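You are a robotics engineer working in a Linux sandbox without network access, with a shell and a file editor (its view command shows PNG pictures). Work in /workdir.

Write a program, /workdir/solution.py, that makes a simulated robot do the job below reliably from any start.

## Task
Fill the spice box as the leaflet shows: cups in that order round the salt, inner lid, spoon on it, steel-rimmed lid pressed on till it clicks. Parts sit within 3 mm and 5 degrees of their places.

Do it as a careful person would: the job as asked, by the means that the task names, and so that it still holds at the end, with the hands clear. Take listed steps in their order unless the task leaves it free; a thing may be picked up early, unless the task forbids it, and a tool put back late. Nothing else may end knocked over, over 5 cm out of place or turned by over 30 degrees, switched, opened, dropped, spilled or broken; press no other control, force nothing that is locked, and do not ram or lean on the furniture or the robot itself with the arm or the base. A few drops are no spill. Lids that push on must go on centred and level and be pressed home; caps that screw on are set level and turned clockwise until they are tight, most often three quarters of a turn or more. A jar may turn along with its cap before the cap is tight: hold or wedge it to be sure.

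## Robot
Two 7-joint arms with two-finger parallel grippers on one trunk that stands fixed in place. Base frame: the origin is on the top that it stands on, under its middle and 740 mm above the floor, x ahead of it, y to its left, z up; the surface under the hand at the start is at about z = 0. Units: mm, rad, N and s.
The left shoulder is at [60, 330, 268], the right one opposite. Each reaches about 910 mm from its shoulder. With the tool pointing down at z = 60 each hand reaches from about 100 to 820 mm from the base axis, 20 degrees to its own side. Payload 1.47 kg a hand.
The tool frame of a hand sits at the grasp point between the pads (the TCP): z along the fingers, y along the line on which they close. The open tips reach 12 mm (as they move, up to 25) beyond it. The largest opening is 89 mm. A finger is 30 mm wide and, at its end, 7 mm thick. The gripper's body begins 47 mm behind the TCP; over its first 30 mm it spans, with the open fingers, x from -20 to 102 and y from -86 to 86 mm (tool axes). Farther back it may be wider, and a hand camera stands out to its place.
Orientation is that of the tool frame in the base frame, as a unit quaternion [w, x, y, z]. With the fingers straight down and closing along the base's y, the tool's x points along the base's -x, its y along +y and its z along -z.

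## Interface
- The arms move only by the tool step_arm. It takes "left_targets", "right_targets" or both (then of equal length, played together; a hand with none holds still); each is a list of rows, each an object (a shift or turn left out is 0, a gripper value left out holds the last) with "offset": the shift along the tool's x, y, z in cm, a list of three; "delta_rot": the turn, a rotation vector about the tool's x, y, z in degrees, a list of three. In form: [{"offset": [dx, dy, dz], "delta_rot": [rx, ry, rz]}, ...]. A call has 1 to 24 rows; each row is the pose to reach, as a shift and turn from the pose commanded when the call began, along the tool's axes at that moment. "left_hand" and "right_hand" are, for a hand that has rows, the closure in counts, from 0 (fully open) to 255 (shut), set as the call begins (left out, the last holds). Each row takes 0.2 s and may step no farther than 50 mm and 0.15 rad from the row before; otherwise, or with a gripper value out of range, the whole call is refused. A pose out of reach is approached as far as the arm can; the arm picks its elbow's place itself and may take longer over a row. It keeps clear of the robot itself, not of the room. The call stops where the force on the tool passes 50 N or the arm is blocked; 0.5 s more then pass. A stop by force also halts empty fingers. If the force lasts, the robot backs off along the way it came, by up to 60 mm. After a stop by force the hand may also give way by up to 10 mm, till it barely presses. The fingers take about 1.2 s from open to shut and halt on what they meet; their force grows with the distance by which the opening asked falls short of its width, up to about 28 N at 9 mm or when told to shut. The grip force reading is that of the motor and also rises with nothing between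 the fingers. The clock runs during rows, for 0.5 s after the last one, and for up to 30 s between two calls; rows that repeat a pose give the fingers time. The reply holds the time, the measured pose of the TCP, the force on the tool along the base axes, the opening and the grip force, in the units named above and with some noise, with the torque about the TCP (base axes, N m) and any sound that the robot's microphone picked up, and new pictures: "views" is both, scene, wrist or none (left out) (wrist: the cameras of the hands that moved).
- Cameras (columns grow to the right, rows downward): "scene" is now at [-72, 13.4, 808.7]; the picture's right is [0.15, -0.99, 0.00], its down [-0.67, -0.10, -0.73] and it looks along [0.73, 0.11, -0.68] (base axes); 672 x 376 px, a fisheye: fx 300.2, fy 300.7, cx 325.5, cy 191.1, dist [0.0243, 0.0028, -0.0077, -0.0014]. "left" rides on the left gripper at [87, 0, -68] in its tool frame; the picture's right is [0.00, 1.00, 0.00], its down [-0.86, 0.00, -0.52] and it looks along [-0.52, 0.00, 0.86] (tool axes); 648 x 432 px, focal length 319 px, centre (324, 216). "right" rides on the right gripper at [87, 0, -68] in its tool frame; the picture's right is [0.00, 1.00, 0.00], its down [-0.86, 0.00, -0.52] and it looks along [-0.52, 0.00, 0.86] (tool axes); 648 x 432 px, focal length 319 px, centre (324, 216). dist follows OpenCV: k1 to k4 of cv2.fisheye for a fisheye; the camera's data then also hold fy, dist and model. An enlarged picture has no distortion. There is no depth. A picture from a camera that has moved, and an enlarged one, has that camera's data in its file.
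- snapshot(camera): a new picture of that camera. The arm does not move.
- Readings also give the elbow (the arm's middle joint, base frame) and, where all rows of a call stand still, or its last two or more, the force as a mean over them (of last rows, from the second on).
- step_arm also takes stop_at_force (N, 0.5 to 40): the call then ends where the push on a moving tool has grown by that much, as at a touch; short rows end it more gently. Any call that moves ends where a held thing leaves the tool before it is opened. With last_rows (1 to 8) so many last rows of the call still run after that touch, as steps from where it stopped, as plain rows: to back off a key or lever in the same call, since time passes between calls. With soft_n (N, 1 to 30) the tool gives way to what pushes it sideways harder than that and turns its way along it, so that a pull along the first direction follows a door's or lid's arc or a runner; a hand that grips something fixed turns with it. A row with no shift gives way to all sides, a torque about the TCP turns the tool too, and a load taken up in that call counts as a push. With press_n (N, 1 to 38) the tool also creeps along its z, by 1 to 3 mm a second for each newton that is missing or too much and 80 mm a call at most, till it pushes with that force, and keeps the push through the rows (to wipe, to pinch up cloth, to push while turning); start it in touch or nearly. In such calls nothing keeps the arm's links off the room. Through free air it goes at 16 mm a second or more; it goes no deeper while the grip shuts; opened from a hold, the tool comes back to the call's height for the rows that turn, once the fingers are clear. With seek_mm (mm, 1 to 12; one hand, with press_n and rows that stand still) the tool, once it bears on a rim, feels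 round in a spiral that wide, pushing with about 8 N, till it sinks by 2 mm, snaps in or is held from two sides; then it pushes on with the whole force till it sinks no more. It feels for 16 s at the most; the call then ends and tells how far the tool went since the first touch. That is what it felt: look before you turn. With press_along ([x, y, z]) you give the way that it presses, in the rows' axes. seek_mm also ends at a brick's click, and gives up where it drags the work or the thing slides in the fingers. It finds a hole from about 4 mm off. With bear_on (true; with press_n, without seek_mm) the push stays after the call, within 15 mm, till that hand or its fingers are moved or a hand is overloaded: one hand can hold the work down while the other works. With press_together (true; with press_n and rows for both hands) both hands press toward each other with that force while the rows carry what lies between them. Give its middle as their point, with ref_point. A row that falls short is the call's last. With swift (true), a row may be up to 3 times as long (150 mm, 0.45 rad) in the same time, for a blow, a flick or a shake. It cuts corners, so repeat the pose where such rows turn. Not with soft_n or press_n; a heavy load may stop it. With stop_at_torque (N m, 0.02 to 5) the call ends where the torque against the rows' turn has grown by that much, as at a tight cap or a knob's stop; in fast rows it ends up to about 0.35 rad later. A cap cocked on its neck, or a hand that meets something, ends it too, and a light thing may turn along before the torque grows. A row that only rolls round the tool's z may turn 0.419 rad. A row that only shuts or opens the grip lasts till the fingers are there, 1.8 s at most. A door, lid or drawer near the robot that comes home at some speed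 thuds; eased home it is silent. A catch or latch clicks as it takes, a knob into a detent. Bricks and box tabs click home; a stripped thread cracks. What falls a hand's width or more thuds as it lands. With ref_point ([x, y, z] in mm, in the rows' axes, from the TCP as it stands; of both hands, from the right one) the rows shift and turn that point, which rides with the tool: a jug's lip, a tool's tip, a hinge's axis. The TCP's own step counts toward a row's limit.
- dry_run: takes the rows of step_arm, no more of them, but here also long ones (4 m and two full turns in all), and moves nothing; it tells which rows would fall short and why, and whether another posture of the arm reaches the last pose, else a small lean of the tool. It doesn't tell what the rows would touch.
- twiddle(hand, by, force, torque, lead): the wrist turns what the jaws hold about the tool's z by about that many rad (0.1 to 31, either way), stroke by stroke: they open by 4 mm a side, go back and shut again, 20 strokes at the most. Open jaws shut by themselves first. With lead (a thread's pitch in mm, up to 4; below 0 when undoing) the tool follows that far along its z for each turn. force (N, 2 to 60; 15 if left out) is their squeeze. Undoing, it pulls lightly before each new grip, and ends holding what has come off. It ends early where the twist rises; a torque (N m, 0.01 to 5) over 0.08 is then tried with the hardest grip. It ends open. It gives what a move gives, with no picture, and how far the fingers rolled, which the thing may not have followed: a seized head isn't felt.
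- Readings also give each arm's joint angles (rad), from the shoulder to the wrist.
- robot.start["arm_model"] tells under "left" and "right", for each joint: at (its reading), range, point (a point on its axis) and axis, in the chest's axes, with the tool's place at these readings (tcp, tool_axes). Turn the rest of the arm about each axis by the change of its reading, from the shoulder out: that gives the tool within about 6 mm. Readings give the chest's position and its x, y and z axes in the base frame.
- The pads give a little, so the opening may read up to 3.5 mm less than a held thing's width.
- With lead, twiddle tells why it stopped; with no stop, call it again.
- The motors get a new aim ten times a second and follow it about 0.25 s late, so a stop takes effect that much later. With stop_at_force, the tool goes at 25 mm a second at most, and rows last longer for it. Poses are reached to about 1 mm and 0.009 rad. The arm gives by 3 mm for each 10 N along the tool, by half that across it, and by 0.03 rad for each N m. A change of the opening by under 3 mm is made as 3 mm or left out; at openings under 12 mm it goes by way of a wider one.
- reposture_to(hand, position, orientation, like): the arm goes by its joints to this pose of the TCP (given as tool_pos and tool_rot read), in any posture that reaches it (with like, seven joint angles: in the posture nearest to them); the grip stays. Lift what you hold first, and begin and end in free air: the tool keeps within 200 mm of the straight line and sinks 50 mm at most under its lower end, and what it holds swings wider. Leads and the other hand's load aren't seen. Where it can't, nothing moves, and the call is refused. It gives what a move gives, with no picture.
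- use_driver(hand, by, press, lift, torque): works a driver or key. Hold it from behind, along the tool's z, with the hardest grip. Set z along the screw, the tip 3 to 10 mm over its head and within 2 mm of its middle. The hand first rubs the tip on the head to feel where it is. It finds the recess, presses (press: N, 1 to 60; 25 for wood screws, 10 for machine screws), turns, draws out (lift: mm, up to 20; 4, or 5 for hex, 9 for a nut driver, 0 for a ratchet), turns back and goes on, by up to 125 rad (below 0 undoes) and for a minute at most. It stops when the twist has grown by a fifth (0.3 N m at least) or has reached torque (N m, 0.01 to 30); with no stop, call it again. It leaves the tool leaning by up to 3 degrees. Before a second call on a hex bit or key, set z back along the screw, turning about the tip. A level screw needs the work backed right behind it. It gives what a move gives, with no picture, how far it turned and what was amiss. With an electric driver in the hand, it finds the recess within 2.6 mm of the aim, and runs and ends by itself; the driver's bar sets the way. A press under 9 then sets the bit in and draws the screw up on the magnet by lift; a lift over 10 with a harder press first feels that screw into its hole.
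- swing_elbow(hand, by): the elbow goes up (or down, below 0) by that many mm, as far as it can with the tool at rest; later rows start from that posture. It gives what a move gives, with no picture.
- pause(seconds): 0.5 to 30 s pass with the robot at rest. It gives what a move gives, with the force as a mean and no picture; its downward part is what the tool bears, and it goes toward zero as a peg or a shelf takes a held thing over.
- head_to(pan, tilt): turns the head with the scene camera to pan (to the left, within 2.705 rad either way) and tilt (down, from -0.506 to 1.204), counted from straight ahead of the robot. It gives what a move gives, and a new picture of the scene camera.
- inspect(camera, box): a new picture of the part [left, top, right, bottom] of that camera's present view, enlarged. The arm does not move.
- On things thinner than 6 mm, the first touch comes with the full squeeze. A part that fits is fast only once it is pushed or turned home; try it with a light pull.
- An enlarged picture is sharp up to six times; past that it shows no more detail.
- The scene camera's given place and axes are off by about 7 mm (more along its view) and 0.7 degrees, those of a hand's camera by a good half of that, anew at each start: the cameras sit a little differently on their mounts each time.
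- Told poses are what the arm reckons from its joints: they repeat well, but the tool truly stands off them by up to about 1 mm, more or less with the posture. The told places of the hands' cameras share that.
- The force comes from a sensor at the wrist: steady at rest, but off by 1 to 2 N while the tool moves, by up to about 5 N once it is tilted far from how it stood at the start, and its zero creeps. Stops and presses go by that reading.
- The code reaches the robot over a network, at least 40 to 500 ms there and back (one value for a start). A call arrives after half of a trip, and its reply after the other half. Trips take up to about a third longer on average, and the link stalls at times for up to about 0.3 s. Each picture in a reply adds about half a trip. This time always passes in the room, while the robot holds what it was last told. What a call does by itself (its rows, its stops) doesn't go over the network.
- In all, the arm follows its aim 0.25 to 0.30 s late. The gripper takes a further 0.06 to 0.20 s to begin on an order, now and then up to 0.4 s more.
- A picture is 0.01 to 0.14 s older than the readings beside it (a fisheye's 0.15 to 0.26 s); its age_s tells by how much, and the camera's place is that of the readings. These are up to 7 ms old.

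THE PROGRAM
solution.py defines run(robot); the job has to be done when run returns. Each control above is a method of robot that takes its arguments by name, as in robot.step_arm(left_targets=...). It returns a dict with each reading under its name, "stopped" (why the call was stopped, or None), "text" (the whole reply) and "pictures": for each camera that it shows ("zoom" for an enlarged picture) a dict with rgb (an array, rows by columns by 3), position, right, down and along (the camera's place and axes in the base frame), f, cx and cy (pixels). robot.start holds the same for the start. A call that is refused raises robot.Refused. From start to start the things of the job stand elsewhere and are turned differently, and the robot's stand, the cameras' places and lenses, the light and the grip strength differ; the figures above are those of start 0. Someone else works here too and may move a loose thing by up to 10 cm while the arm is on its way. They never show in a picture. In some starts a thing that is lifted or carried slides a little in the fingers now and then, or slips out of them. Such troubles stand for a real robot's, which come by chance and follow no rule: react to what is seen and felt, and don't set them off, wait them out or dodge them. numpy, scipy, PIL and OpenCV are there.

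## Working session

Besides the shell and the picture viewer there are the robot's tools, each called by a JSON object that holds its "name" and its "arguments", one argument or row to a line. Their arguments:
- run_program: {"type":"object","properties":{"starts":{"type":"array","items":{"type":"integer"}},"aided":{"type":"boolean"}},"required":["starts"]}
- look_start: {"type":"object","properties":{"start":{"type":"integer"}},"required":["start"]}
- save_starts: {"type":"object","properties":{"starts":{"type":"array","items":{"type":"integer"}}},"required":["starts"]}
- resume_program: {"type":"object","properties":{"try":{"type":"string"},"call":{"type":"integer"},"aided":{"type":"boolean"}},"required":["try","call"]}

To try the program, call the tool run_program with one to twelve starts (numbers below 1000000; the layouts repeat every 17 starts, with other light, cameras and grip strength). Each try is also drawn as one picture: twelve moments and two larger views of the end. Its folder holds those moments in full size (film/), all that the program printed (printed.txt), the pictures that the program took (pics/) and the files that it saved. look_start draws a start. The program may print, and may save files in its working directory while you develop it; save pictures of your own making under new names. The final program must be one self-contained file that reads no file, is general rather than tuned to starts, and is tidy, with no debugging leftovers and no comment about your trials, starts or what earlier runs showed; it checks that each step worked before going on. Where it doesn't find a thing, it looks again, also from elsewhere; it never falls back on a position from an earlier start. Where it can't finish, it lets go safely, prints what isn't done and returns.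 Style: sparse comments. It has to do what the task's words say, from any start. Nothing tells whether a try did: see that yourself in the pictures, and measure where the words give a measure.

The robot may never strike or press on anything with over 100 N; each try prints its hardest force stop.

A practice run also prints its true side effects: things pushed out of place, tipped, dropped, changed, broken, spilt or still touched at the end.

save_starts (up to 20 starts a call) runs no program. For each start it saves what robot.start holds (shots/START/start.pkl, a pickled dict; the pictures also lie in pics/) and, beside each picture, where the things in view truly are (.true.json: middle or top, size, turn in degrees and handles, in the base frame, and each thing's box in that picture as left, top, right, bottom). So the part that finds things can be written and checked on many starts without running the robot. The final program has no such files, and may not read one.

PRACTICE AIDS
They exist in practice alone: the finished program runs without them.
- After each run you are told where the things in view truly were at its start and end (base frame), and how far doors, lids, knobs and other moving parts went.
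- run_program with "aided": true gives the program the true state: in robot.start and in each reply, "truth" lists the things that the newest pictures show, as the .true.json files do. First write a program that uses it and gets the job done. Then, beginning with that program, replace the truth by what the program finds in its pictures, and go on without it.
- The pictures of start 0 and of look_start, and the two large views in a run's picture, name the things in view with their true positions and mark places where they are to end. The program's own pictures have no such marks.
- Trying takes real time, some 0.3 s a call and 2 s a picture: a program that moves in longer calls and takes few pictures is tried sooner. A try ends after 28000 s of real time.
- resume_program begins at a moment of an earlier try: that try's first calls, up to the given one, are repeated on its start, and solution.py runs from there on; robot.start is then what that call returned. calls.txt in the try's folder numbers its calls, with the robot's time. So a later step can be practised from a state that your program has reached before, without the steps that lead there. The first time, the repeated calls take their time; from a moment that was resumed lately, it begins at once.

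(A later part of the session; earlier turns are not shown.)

{"name": "run_program", "arguments": {
  "starts": [1011,1012,1013,1014,1015,1018,1019,1020,1022,1025,1026,1033]
}}

```text
start 1011: the program ran to its end; ended at 573 s after 361 calls; force stops 0; side effects: none; picture: runs/032_start1011/film.png
truly, at the start (base frame, mm): round spice box middle [340.0, -50.0, 37.0], turned -90.0 degrees; turmeric cup middle [152.0, -248.0, 17.0], turned -143.0 degrees; mustard seed cup middle [235.0, 114.0, 29.0], turned -135.0 degrees; chilli powder cup middle [175.0, 288.0, 17.0], turned 102.0 degrees; urad dal cup middle [222.0, -402.0, 29.0], turned 87.0 degrees; cumin seed cup middle [510.0, 29.0, 29.0], turned -91.0 degrees; red lentil cup middle [179.0, 24.0, 17.0], turned 46.0 degrees; cardamom cup middle [488.0, -67.0, 29.0], turned -9.0 degrees; coriander seed cup middle [235.0, -469.0, 29.0], turned -153.0 degrees; salt cup middle [205.0, 207.0, 29.0], turned -2.0 degrees; flat inner lid middle [420.0, 195.0, 22.0], turned -90.0 degrees; brass spice spoon middle [308.0, -428.0, 26.0], turned -90.0 degrees; deep window lid middle [458.0, -345.0, 36.0], turned -93.0 degrees; spice box leaflet middle [645.0, 150.0, 133.0], turned -90.0 degrees; blue work board middle [370.0, -50.0, 10.0], turned -90.0 degrees
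truly, at the end (base frame, mm): round spice box middle [340.0, -50.0, 37.0], turned -90.0 degrees; turmeric cup middle [408.0, -50.0, 33.0], turned 156.0 degrees; mustard seed cup middle [387.0, -1.0, 33.0], turned -169.0 degrees; chilli powder cup middle [339.0, 17.0, 33.0], turned 51.0 degrees; urad dal cup middle [292.0, -2.0, 33.0], turned -92.0 degrees; cumin seed cup middle [273.0, -50.0, 33.0], turned -107.0 degrees; red lentil cup middle [294.0, -97.0, 33.0], turned 60.0 degrees; cardamom cup middle [341.0, -117.0, 33.0], turned -69.0 degrees; coriander seed cup middle [387.0, -98.0, 33.0], turned -36.0 degrees; salt cup middle [340.0, -50.0, 33.0], turned -17.0 degrees; flat inner lid middle [339.0, -50.0, 60.0], turned -130.0 degrees; brass spice spoon middle [291.0, -49.0, 59.0], turned -90.0 degrees; deep window lid middle [340.0, -50.0, 76.0], turned -41.0 degrees

start 1012: the program ran to its end; ended at 465 s after 316 calls; force stops 0; side effects: none; picture: runs/032_start1012/film.png
truly, at the start (base frame, mm): round spice box middle [340.0, 150.0, 37.0], turned -90.0 degrees; turmeric cup middle [175.0, 195.0, 17.0], turned 102.0 degrees; mustard seed cup middle [166.0, 385.0, 17.0], turned 71.0 degrees; chilli powder cup middle [258.0, 318.0, 29.0], turned 115.0 degrees; urad dal cup middle [210.0, -206.0, 29.0], turned -68.0 degrees; cumin seed cup middle [494.0, 218.0, 29.0], turned -54.0 degrees; red lentil cup middle [169.0, 67.0, 17.0], turned 21.0 degrees; cardamom cup middle [505.0, 47.0, 29.0], turned -106.0 degrees; coriander seed cup middle [148.0, -86.0, 17.0], turned -130.0 degrees; flat inner lid middle [417.0, 426.0, 22.0], turned -2.0 degrees; brass spice spoon middle [308.0, -228.0, 26.0], turned -90.0 degrees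; deep window lid middle [500.0, -152.0, 36.0], turned 86.0 degrees; spice box leaflet middle [648.0, 354.0, 133.0], turned -90.0 degrees; blue work board middle [370.0, 150.0, 10.0], turned -90.0 degrees
truly, at the end (base frame, mm): round spice box middle [340.0, 150.0, 37.0], turned -90.0 degrees; turmeric cup middle [406.0, 151.0, 33.0], turned 136.0 degrees; mustard seed cup middle [388.0, 199.0, 33.0], turned -4.0 degrees; chilli powder cup middle [340.0, 216.0, 33.0], turned 64.0 degrees; urad dal cup middle [293.0, 198.0, 33.0], turned 22.0 degrees; cumin seed cup middle [273.0, 151.0, 33.0], turned -83.0 degrees; red lentil cup middle [293.0, 103.0, 33.0], turned 20.0 degrees; cardamom cup middle [339.0, 82.0, 33.0], turned -126.0 degrees; coriander seed cup middle [388.0, 102.0, 33.0], turned -80.0 degrees; salt cup middle [340.0, 151.0, 33.0], turned 64.0 degrees; flat inner lid middle [340.0, 150.0, 60.0], turned -42.0 degrees; brass spice spoon middle [289.0, 151.0, 59.0], turned -91.0 degrees; deep window lid middle [340.0, 150.0, 76.0], turned 126.0 degrees

start 1013: the program ran to its end; ended at 494 s after 352 calls; force stops 0; side effects: none; picture: runs/032_start1013/film.png
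truly, at the start (base frame, mm): round spice box middle [340.0, -50.0, 37.0], turned -90.0 degrees; turmeric cup middle [179.0, -39.0, 17.0], turned -10.0 degrees; mustard seed cup middle [283.0, 211.0, 29.0], turned 2.0 degrees; chilli powder cup middle [173.0, 21.0, 17.0], turned -179.0 degrees; urad dal cup middle [180.0, -231.0, 17.0], turned 70.0 degrees; cumin seed cup middle [497.0, 34.0, 29.0], turned -27.0 degrees; red lentil cup middle [154.0, 183.0, 17.0], turned 159.0 degrees; cardamom cup middle [505.0, -64.0, 29.0], turned -16.0 degrees; coriander seed cup middle [249.0, -432.0, 29.0], turned 109.0 degrees; salt cup middle [215.0, 356.0, 29.0], turned 118.0 degrees; flat inner lid middle [420.0, 195.0, 22.0], turned -90.0 degrees; brass spice spoon middle [308.0, -428.0, 26.0], turned -90.0 degrees; deep window lid middle [478.0, -328.0, 36.0], turned 76.0 degrees; blue work board middle [370.0, -50.0, 10.0], turned -90.0 degrees; spice box leaflet middle [645.0, 150.0, 133.0], turned -90.0 degrees
truly, at the end (base frame, mm): round spice box middle [340.0, -50.0, 37.0], turned -90.0 degrees; turmeric cup middle [408.0, -50.0, 33.0], turned -26.0 degrees; mustard seed cup middle [387.0, -2.0, 33.0], turned 44.0 degrees; chilli powder cup middle [339.0, 18.0, 33.0], turned 158.0 degrees; urad dal cup middle [293.0, -3.0, 33.0], turned -169.0 degrees; cumin seed cup middle [273.0, -50.0, 33.0], turned -65.0 degrees; red lentil cup middle [292.0, -98.0, 33.0], turned 80.0 degrees; cardamom cup middle [340.0, -118.0, 33.0], turned 49.0 degrees; coriander seed cup middle [387.0, -97.0, 33.0], turned 78.0 degrees; salt cup middle [340.0, -50.0, 33.0], turned 54.0 degrees; flat inner lid middle [341.0, -50.0, 60.0], turned -130.0 degrees; brass spice spoon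 middle [289.0, -50.0, 59.0], turned -90.0 degrees; deep window lid middle [340.0, -50.0, 76.0], turned 116.0 degrees
Trying again: the salt slipped out of the fingers
Trying again: the mustard seed slipped out of the fingers

start 1014: the program ran to its end; ended at 459 s after 345 calls; force stops 0; side effects: none; picture: runs/032_start1014/film.png
truly, at the start (base frame, mm): round spice box middle [340.0, -150.0, 37.0], turned -90.0 degrees; turmeric cup middle [180.0, -154.0, 22.0], turned -58.0 degrees; mustard seed cup middle [149.0, 122.0, 17.0], turned -26.0 degrees; chilli powder cup middle [164.0, 213.0, 17.0], turned -29.0 degrees; urad dal cup middle [213.0, -565.0, 29.0], turned 141.0 degrees; cumin seed cup middle [506.0, -60.0, 29.0], turned -95.0 degrees; red lentil cup middle [170.0, -32.0, 17.0], turned 57.0 degrees; cardamom cup middle [490.0, -168.0, 29.0], turned 85.0 degrees; coriander seed cup middle [218.0, -455.0, 29.0], turned -180.0 degrees; salt cup middle [246.0, 254.0, 29.0], turned 12.0 degrees; flat inner lid middle [420.0, 95.0, 22.0], turned -90.0 degrees; brass spice spoon middle [308.0, -528.0, 26.0], turned -90.0 degrees; deep window lid middle [489.0, -469.0, 36.0], turned -63.0 degrees; spice box leaflet middle [645.0, 50.0, 133.0], turned -90.0 degrees; blue work board middle [370.0, -150.0, 10.0], turned -90.0 degrees
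truly, at the end (base frame, mm): round spice box middle [340.0, -150.0, 37.0], turned -90.0 degrees; turmeric cup middle [408.0, -151.0, 33.0], turned -104.0 degrees; mustard seed cup middle [388.0, -102.0, 33.0], turned 83.0 degrees; chilli powder cup middle [340.0, -82.0, 33.0], turned -19.0 degrees; urad dal cup middle [293.0, -103.0, 33.0], turned -83.0 degrees; cumin seed cup middle [273.0, -151.0, 33.0], turned -124.0 degrees; red lentil cup middle [293.0, -198.0, 33.0], turned 72.0 degrees; cardamom cup middle [340.0, -217.0, 33.0], turned 21.0 degrees; coriander seed cup middle [388.0, -197.0, 33.0], turned 177.0 degrees; salt cup middle [341.0, -150.0, 33.0], turned -32.0 degrees; flat inner lid middle [342.0, -150.0, 60.0], turned -120.0 degrees; brass spice spoon middle [290.0, -151.0, 59.0], turned -91.0 degrees; deep window lid middle [340.0, -150.0, 76.0], turned -23.0 degrees

start 1015: the program ran to its end; ended at 455 s after 358 calls; force stops 0; side effects: none; picture: runs/032_start1015/film.png
truly, at the start (base frame, mm): round spice box middle [340.0, -50.0, 37.0], turned -90.0 degrees; turmeric cup middle [246.0, -307.0, 29.0], turned 113.0 degrees; mustard seed cup middle [246.0, 325.0, 29.0], turned 68.0 degrees; chilli powder cup middle [179.0, 15.0, 22.0], turned 180.0 degrees; urad dal cup middle [173.0, -278.0, 17.0], turned 63.0 degrees; cumin seed cup middle [487.0, 42.0, 29.0], turned 6.0 degrees; red lentil cup middle [160.0, 74.0, 17.0], turned -81.0 degrees; cardamom cup middle [492.0, -59.0, 29.0], turned 84.0 degrees; salt cup middle [153.0, 193.0, 17.0], turned 88.0 degrees; flat inner lid middle [420.0, 195.0, 22.0], turned -90.0 degrees; brass spice spoon middle [308.0, -428.0, 26.0], turned -90.0 degrees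; deep window lid middle [462.0, -393.0, 36.0], turned 11.0 degrees; spice box leaflet middle [645.0, 150.0, 133.0], turned -90.0 degrees; blue work board middle [370.0, -50.0, 10.0], turned -90.0 degrees
truly, at the end (base frame, mm): round spice box middle [340.0, -50.0, 37.0], turned -90.0 degrees; turmeric cup middle [407.0, -50.0, 33.0], turned 109.0 degrees; mustard seed cup middle [387.0, -1.0, 33.0], turned 118.0 degrees; chilli powder cup middle [340.0, 17.0, 33.0], turned -154.0 degrees; urad dal cup middle [293.0, -3.0, 33.0], turned 125.0 degrees; cumin seed cup middle [273.0, -50.0, 33.0], turned -32.0 degrees; red lentil cup middle [293.0, -97.0, 33.0], turned -98.0 degrees; cardamom cup middle [340.0, -117.0, 33.0], turned 17.0 degrees; coriander seed cup middle [388.0, -97.0, 33.0], turned -20.0 degrees; salt cup middle [340.0, -50.0, 33.0], turned 74.0 degrees; flat inner lid middle [340.0, -50.0, 60.0], turned -130.0 degrees; brass spice spoon middle [290.0, -50.0, 59.0], turned -90.0 degrees; deep window lid middle [340.0, -50.0, 76.0], turned 61.0 degrees
Trying again: the urad dal slipped out of the fingers
Trying again: the turmeric slipped out of the fingers

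start 1018: the program ran to its end; ended at 613 s after 419 calls; force stops 0; side effects: none; picture: runs/032_start1018/film.png
truly, at the start (base frame, mm): round spice box middle [340.0, 50.0, 37.0], turned -90.0 degrees; turmeric cup middle [173.0, -248.0, 17.0], turned 176.0 degrees; mustard seed cup middle [156.0, 248.0, 17.0], turned -20.0 degrees; chilli powder cup middle [181.0, 3.0, 17.0], turned 169.0 degrees; urad dal cup middle [147.0, -81.0, 17.0], turned -93.0 degrees; cumin seed cup middle [494.0, 132.0, 29.0], turned 119.0 degrees; red lentil cup middle [147.0, 106.0, 17.0], turned -18.0 degrees; cardamom cup middle [560.0, -38.0, 22.0], turned 94.0 degrees; coriander seed cup middle [186.0, -361.0, 23.0], turned -78.0 degrees; salt cup middle [316.0, 450.0, 29.0], turned -69.0 degrees; flat inner lid middle [420.0, 295.0, 22.0], turned -90.0 degrees; brass spice spoon middle [308.0, -328.0, 26.0], turned -90.0 degrees; deep window lid middle [506.0, -223.0, 36.0], turned 52.0 degrees; spice box leaflet middle [647.0, 248.0, 133.0], turned -89.0 degrees; blue work board middle [370.0, 50.0, 10.0], turned -90.0 degrees
truly, at the end (base frame, mm): round spice box middle [340.0, 50.0, 37.0], turned -90.0 degrees; turmeric cup middle [408.0, 50.0, 33.0], turned -174.0 degrees; mustard seed cup middle [388.0, 98.0, 33.0], turned 101.0 degrees; chilli powder cup middle [340.0, 118.0, 33.0], turned -147.0 degrees; urad dal cup middle [293.0, 98.0, 33.0], turned -63.0 degrees; cumin seed cup middle [274.0, 49.0, 33.0], turned 86.0 degrees; red lentil cup middle [293.0, 2.0, 33.0], turned 7.0 degrees; cardamom cup middle [340.0, -17.0, 33.0], turned 82.0 degrees; coriander seed cup middle [388.0, 2.0, 33.0], turned -45.0 degrees; salt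 cup middle [340.0, 51.0, 33.0], turned -144.0 degrees; flat inner lid middle [341.0, 51.0, 60.0], turned -130.0 degrees; brass spice spoon middle [291.0, 50.0, 59.0], turned -90.0 degrees; deep window lid middle [340.0, 50.0, 76.0], turned 92.0 degrees
Trying again: the fingers missed the coriander seed

start 1019: the program ran to its end; ended at 636 s after 409 calls; force stops 0; side effects: none; picture: runs/032_start1019/film.png
truly, at the start (base frame, mm): round spice box middle [340.0, -50.0, 37.0], turned -90.0 degrees; turmeric cup middle [247.0, -411.0, 29.0], turned -100.0 degrees; mustard seed cup middle [162.0, 376.0, 20.0], turned 80.0 degrees; chilli powder cup middle [166.0, -205.0, 17.0], turned 21.0 degrees; cumin seed cup middle [500.0, 0.0, 29.0], turned -90.0 degrees; red lentil cup middle [299.0, 398.0, 22.0], turned -15.0 degrees; cardamom cup middle [509.0, -134.0, 29.0], turned 93.0 degrees; coriander seed cup middle [213.0, -301.0, 29.0], turned 64.0 degrees; salt cup middle [165.0, 207.0, 17.0], turned -169.0 degrees; flat inner lid middle [420.0, 195.0, 22.0], turned -90.0 degrees; brass spice spoon middle [308.0, -428.0, 26.0], turned -90.0 degrees; deep window lid middle [482.0, -354.0, 36.0], turned 127.0 degrees; spice box leaflet middle [645.0, 150.0, 133.0], turned -90.0 degrees; blue work board middle [370.0, -50.0, 10.0], turned -90.0 degrees
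truly, at the end (base frame, mm): round spice box middle [340.0, -50.0, 37.0], turned -90.0 degrees; turmeric cup middle [408.0, -51.0, 33.0], turned -75.0 degrees; mustard seed cup middle [388.0, -3.0, 33.0], turned -138.0 degrees; chilli powder cup middle [340.0, 18.0, 33.0], turned -55.0 degrees; urad dal cup middle [293.0, -2.0, 33.0], turned 22.0 degrees; cumin seed cup middle [274.0, -50.0, 33.0], turned -72.0 degrees; red lentil cup middle [293.0, -98.0, 33.0], turned -136.0 degrees; cardamom cup middle [341.0, -116.0, 33.0], turned 109.0 degrees; coriander seed cup middle [387.0, -98.0, 33.0], turned 139.0 degrees; salt cup middle [341.0, -49.0, 33.0], turned 176.0 degrees; flat inner lid middle [340.0, -50.0, 60.0], turned -130.0 degrees; brass spice spoon middle [291.0, -50.0, 59.0], turned -90.0 degrees; deep window lid middle [340.0, -50.0, 76.0], turned 177.0 degrees

start 1020: the program ran to its end; ended at 500 s after 353 calls; force stops 0; side effects: none; picture: runs/032_start1020/film.png
truly, at the start (base frame, mm): round spice box middle [340.0, -50.0, 37.0], turned -90.0 degrees; turmeric cup middle [215.0, -207.0, 29.0], turned 28.0 degrees; mustard seed cup middle [156.0, -17.0, 17.0], turned -114.0 degrees; chilli powder cup middle [184.0, 297.0, 23.0], turned -128.0 degrees; urad dal cup middle [179.0, -331.0, 17.0], turned 117.0 degrees; cumin seed cup middle [500.0, 0.0, 29.0], turned -90.0 degrees; red lentil cup middle [237.0, 146.0, 29.0], turned 2.0 degrees; cardamom cup middle [495.0, -65.0, 29.0], turned -103.0 degrees; coriander seed cup middle [286.0, -295.0, 29.0], turned 171.0 degrees; salt cup middle [301.0, 358.0, 29.0], turned 158.0 degrees; flat inner lid middle [420.0, 195.0, 22.0], turned -90.0 degrees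; brass spice spoon middle [308.0, -428.0, 26.0], turned -90.0 degrees; deep window lid middle [485.0, -332.0, 36.0], turned 22.0 degrees; blue work board middle [370.0, -50.0, 10.0], turned -90.0 degrees; spice box leaflet middle [646.0, 161.0, 133.0], turned -90.0 degrees
truly, at the end (base frame, mm): round spice box middle [340.0, -50.0, 37.0], turned -90.0 degrees; turmeric cup middle [407.0, -49.0, 33.0], turned -1.0 degrees; mustard seed cup middle [388.0, -3.0, 33.0], turned -144.0 degrees; chilli powder cup middle [340.0, 17.0, 33.0], turned -72.0 degrees; urad dal cup middle [293.0, -2.0, 33.0], turned -92.0 degrees; cumin seed cup middle [274.0, -50.0, 33.0], turned -71.0 degrees; red lentil cup middle [292.0, -96.0, 33.0], turned -15.0 degrees; cardamom cup middle [340.0, -117.0, 33.0], turned -149.0 degrees; coriander seed cup middle [388.0, -98.0, 33.0], turned -151.0 degrees; salt cup middle [341.0, -49.0, 33.0], turned 82.0 degrees; flat inner lid middle [340.0, -50.0, 60.0], turned -129.0 degrees; brass spice spoon middle [290.0, -48.0, 59.0], turned -91.0 degrees; deep window lid middle [340.0, -50.0, 76.0], turned 62.0 degrees

start 1022: the program ran to its end; ended at 657 s after 346 calls; force stops 0; side effects: none; picture: runs/032_start1022/film.png
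truly, at the start (base frame, mm): round spice box middle [340.0, -50.0, 37.0], turned -90.0 degrees; turmeric cup middle [174.0, -294.0, 17.0], turned 2.0 degrees; mustard seed cup middle [174.0, 172.0, 17.0], turned 60.0 degrees; chilli powder cup middle [181.0, 40.0, 22.0], turned 101.0 degrees; urad dal cup middle [166.0, -415.0, 17.0], turned 98.0 degrees; cumin seed cup middle [489.0, 14.0, 29.0], turned 14.0 degrees; red lentil cup middle [272.0, 277.0, 29.0], turned 138.0 degrees; cardamom cup middle [559.0, -147.0, 22.0], turned -172.0 degrees; coriander seed cup middle [185.0, -102.0, 23.0], turned 37.0 degrees; salt cup middle [217.0, 378.0, 29.0], turned -173.0 degrees; flat inner lid middle [420.0, 195.0, 22.0], turned -90.0 degrees; brass spice spoon middle [308.0, -428.0, 26.0], turned -90.0 degrees; deep window lid middle [425.0, -295.0, 36.0], turned -90.0 degrees; spice box leaflet middle [645.0, 150.0, 133.0], turned -90.0 degrees; blue work board middle [370.0, -50.0, 10.0], turned -90.0 degrees
truly, at the end (base frame, mm): round spice box middle [340.0, -50.0, 37.0], turned -90.0 degrees; turmeric cup middle [407.0, -50.0, 33.0], turned -13.0 degrees; mustard seed cup middle [387.0, -3.0, 33.0], turned 149.0 degrees; chilli powder cup middle [341.0, 18.0, 33.0], turned 89.0 degrees; urad dal cup middle [292.0, -2.0, 33.0], turned -112.0 degrees; cumin seed cup middle [273.0, -50.0, 33.0], turned -15.0 degrees; red lentil cup middle [293.0, -98.0, 33.0], turned 15.0 degrees; cardamom cup middle [340.0, -116.0, 33.0], turned -123.0 degrees; coriander seed cup middle [388.0, -96.0, 33.0], turned 171.0 degrees; salt cup middle [341.0, -49.0, 33.0], turned 97.0 degrees; flat inner lid middle [340.0, -49.0, 60.0], turned -130.0 degrees; brass spice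 spoon middle [289.0, -50.0, 59.0], turned -90.0 degrees; deep window lid middle [340.0, -50.0, 76.0], turned -50.0 degrees
Trying again: the chilli powder is not where it was

start 1025: the program ran to its end; ended at 652 s after 392 calls; force stops 0; side effects: none; picture: runs/032_start1025/film.png
truly, at the start (base frame, mm): round spice box middle [340.0, -150.0, 37.0], turned -90.0 degrees; mustard seed cup middle [234.0, 64.0, 29.0], turned 79.0 degrees; chilli powder cup middle [172.0, 228.0, 17.0], turned 131.0 degrees; cumin seed cup middle [498.0, -85.0, 29.0], turned 84.0 degrees; red lentil cup middle [160.0, 6.0, 17.0], turned 73.0 degrees; cardamom cup middle [500.0, -200.0, 29.0], turned -90.0 degrees; coriander seed cup middle [207.0, -337.0, 29.0], turned -170.0 degrees; salt cup middle [154.0, 115.0, 17.0], turned -14.0 degrees; flat inner lid middle [420.0, 95.0, 22.0], turned -90.0 degrees; brass spice spoon middle [308.0, -528.0, 26.0], turned -90.0 degrees; deep window lid middle [495.0, -399.0, 36.0], turned -15.0 degrees; spice box leaflet middle [645.0, 50.0, 133.0], turned -90.0 degrees; blue work board middle [370.0, -150.0, 10.0], turned -90.0 degrees
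truly, at the end (base frame, mm): round spice box middle [340.0, -150.0, 37.0], turned -90.0 degrees; turmeric cup middle [408.0, -149.0, 33.0], turned 116.0 degrees; mustard seed cup middle [388.0, -102.0, 33.0], turned 82.0 degrees; chilli powder cup middle [341.0, -84.0, 33.0], turned 146.0 degrees; urad dal cup middle [292.0, -103.0, 33.0], turned 62.0 degrees; cumin seed cup middle [274.0, -149.0, 33.0], turned 45.0 degrees; red lentil cup middle [293.0, -197.0, 33.0], turned 55.0 degrees; cardamom cup middle [340.0, -216.0, 33.0], turned -128.0 degrees; coriander seed cup middle [388.0, -198.0, 33.0], turned -76.0 degrees; salt cup middle [340.0, -149.0, 33.0], turned -56.0 degrees; flat inner lid middle [340.0, -151.0, 60.0], turned -120.0 degrees; brass spice spoon middle [290.0, -149.0, 59.0], turned -90.0 degrees; deep window lid middle [340.0, -150.0, 76.0], turned 26.0 degrees
Trying again: the salt slipped out of the fingers
Trying again: the red lentil slipped out of the fingers
Trying again: the red lentil is not where it was

start 1026: the program ran to its end; ended at 502 s after 359 calls; force stops 0; side effects: none; picture: runs/032_start1026/film.png
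truly, at the start (base frame, mm): round spice box middle [352.0, -67.0, 37.0], turned 178.0 degrees; turmeric cup middle [170.0, -33.0, 17.0], turned -96.0 degrees; mustard seed cup middle [176.0, 137.0, 17.0], turned 31.0 degrees; chilli powder cup middle [147.0, 260.0, 17.0], turned -15.0 degrees; urad dal cup middle [153.0, -204.0, 17.0], turned -93.0 degrees; cumin seed cup middle [500.0, 0.0, 29.0], turned -90.0 degrees; red lentil cup middle [242.0, 78.0, 29.0], turned -3.0 degrees; cardamom cup middle [503.0, -175.0, 29.0], turned -174.0 degrees; coriander seed cup middle [212.0, -304.0, 29.0], turned -173.0 degrees; salt cup middle [318.0, 368.0, 29.0], turned 34.0 degrees; flat inner lid middle [420.0, 195.0, 22.0], turned -90.0 degrees; brass spice spoon middle [308.0, -428.0, 26.0], turned -90.0 degrees; deep window lid middle [486.0, -364.0, 36.0], turned 28.0 degrees; blue work board middle [370.0, -50.0, 10.0], turned -90.0 degrees; spice box leaflet middle [645.0, 150.0, 133.0], turned -90.0 degrees
truly, at the end (base frame, mm): round spice box middle [352.0, -67.0, 37.0], turned 178.0 degrees; turmeric cup middle [418.0, -70.0, 33.0], turned -130.0 degrees; mustard seed cup middle [401.0, -21.0, 33.0], turned 78.0 degrees; chilli powder cup middle [353.0, 0.0, 33.0], turned 17.0 degrees; urad dal cup middle [306.0, -18.0, 33.0], turned -35.0 degrees; cumin seed cup middle [284.0, -65.0, 33.0], turned -120.0 degrees; red lentil cup middle [303.0, -113.0, 33.0], turned -30.0 degrees; cardamom cup middle [350.0, -134.0, 33.0], turned -167.0 degrees; coriander seed cup middle [398.0, -115.0, 33.0], turned -99.0 degrees; salt cup middle [353.0, -67.0, 33.0], turned -41.0 degrees; flat inner lid middle [353.0, -68.0, 60.0], turned -130.0 degrees; brass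 spice spoon middle [302.0, -65.0, 59.0], turned -92.0 degrees; deep window lid middle [352.0, -67.0, 76.0], turned 68.0 degrees
Trying again: the fingers missed the chilli powder

start 1033: the program ran to its end; ended at 643 s after 348 calls; force stops 0; side effects: none; picture: runs/032_start1033/film.png
truly, at the start (base frame, mm): round spice box middle [340.0, -50.0, 37.0], turned -90.0 degrees; turmeric cup middle [207.0, -241.0, 29.0], turned -62.0 degrees; mustard seed cup middle [180.0, 20.0, 22.0], turned 163.0 degrees; chilli powder cup middle [171.0, 179.0, 17.0], turned -46.0 degrees; urad dal cup middle [170.0, -329.0, 17.0], turned 114.0 degrees; cumin seed cup middle [500.0, 0.0, 29.0], turned -90.0 degrees; red lentil cup middle [277.0, 181.0, 29.0], turned 145.0 degrees; cardamom cup middle [532.0, -157.0, 29.0], turned 159.0 degrees; coriander seed cup middle [168.0, -118.0, 17.0], turned -171.0 degrees; salt cup middle [221.0, 372.0, 29.0], turned 87.0 degrees; flat inner lid middle [420.0, 195.0, 22.0], turned -90.0 degrees; deep window lid middle [495.0, -348.0, 36.0], turned 174.0 degrees; spice box leaflet middle [645.0, 150.0, 133.0], turned -90.0 degrees; blue work board middle [370.0, -50.0, 10.0], turned -90.0 degrees
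truly, at the end (base frame, mm): round spice box middle [340.0, -50.0, 37.0], turned -90.0 degrees; turmeric cup middle [408.0, -50.0, 33.0], turned -93.0 degrees; mustard seed cup middle [388.0, -2.0, 33.0], turned 154.0 degrees; chilli powder cup middle [341.0, 16.0, 33.0], turned 90.0 degrees; urad dal cup middle [292.0, -2.0, 33.0], turned -96.0 degrees; cumin seed cup middle [273.0, -50.0, 33.0], turned -70.0 degrees; red lentil cup middle [294.0, -97.0, 33.0], turned 176.0 degrees; cardamom cup middle [340.0, -118.0, 33.0], turned 177.0 degrees; coriander seed cup middle [387.0, -97.0, 33.0], turned -141.0 degrees; salt cup middle [340.0, -51.0, 33.0], turned 12.0 degrees; flat inner lid middle [341.0, -49.0, 60.0], turned -130.0 degrees; brass spice spoon middle [291.0, -50.0, 59.0], turned -90.0 degrees; deep window lid middle [340.0, -50.0, 76.0], turned -135.0 degrees
```

```bash
cd /workdir && for k in "slipped" "missed" "not where" "Stopped"; do echo "$k: $(cat runs/03[12]*/printed.txt | grep -c "$k") in $(grep -l "$k" runs/03[12]*/printed.txt | wc -l) tries"; done; cmp solution.py runs/032_start1033/solution.py && echo same; grep -n "open(\|truth\|pickle\|DBG" solution.py
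```

```text
slipped: 12 in 7 tries
missed: 4 in 4 tries
not where: 6 in 6 tries
Stopped: 0 in 0 tries
same
```

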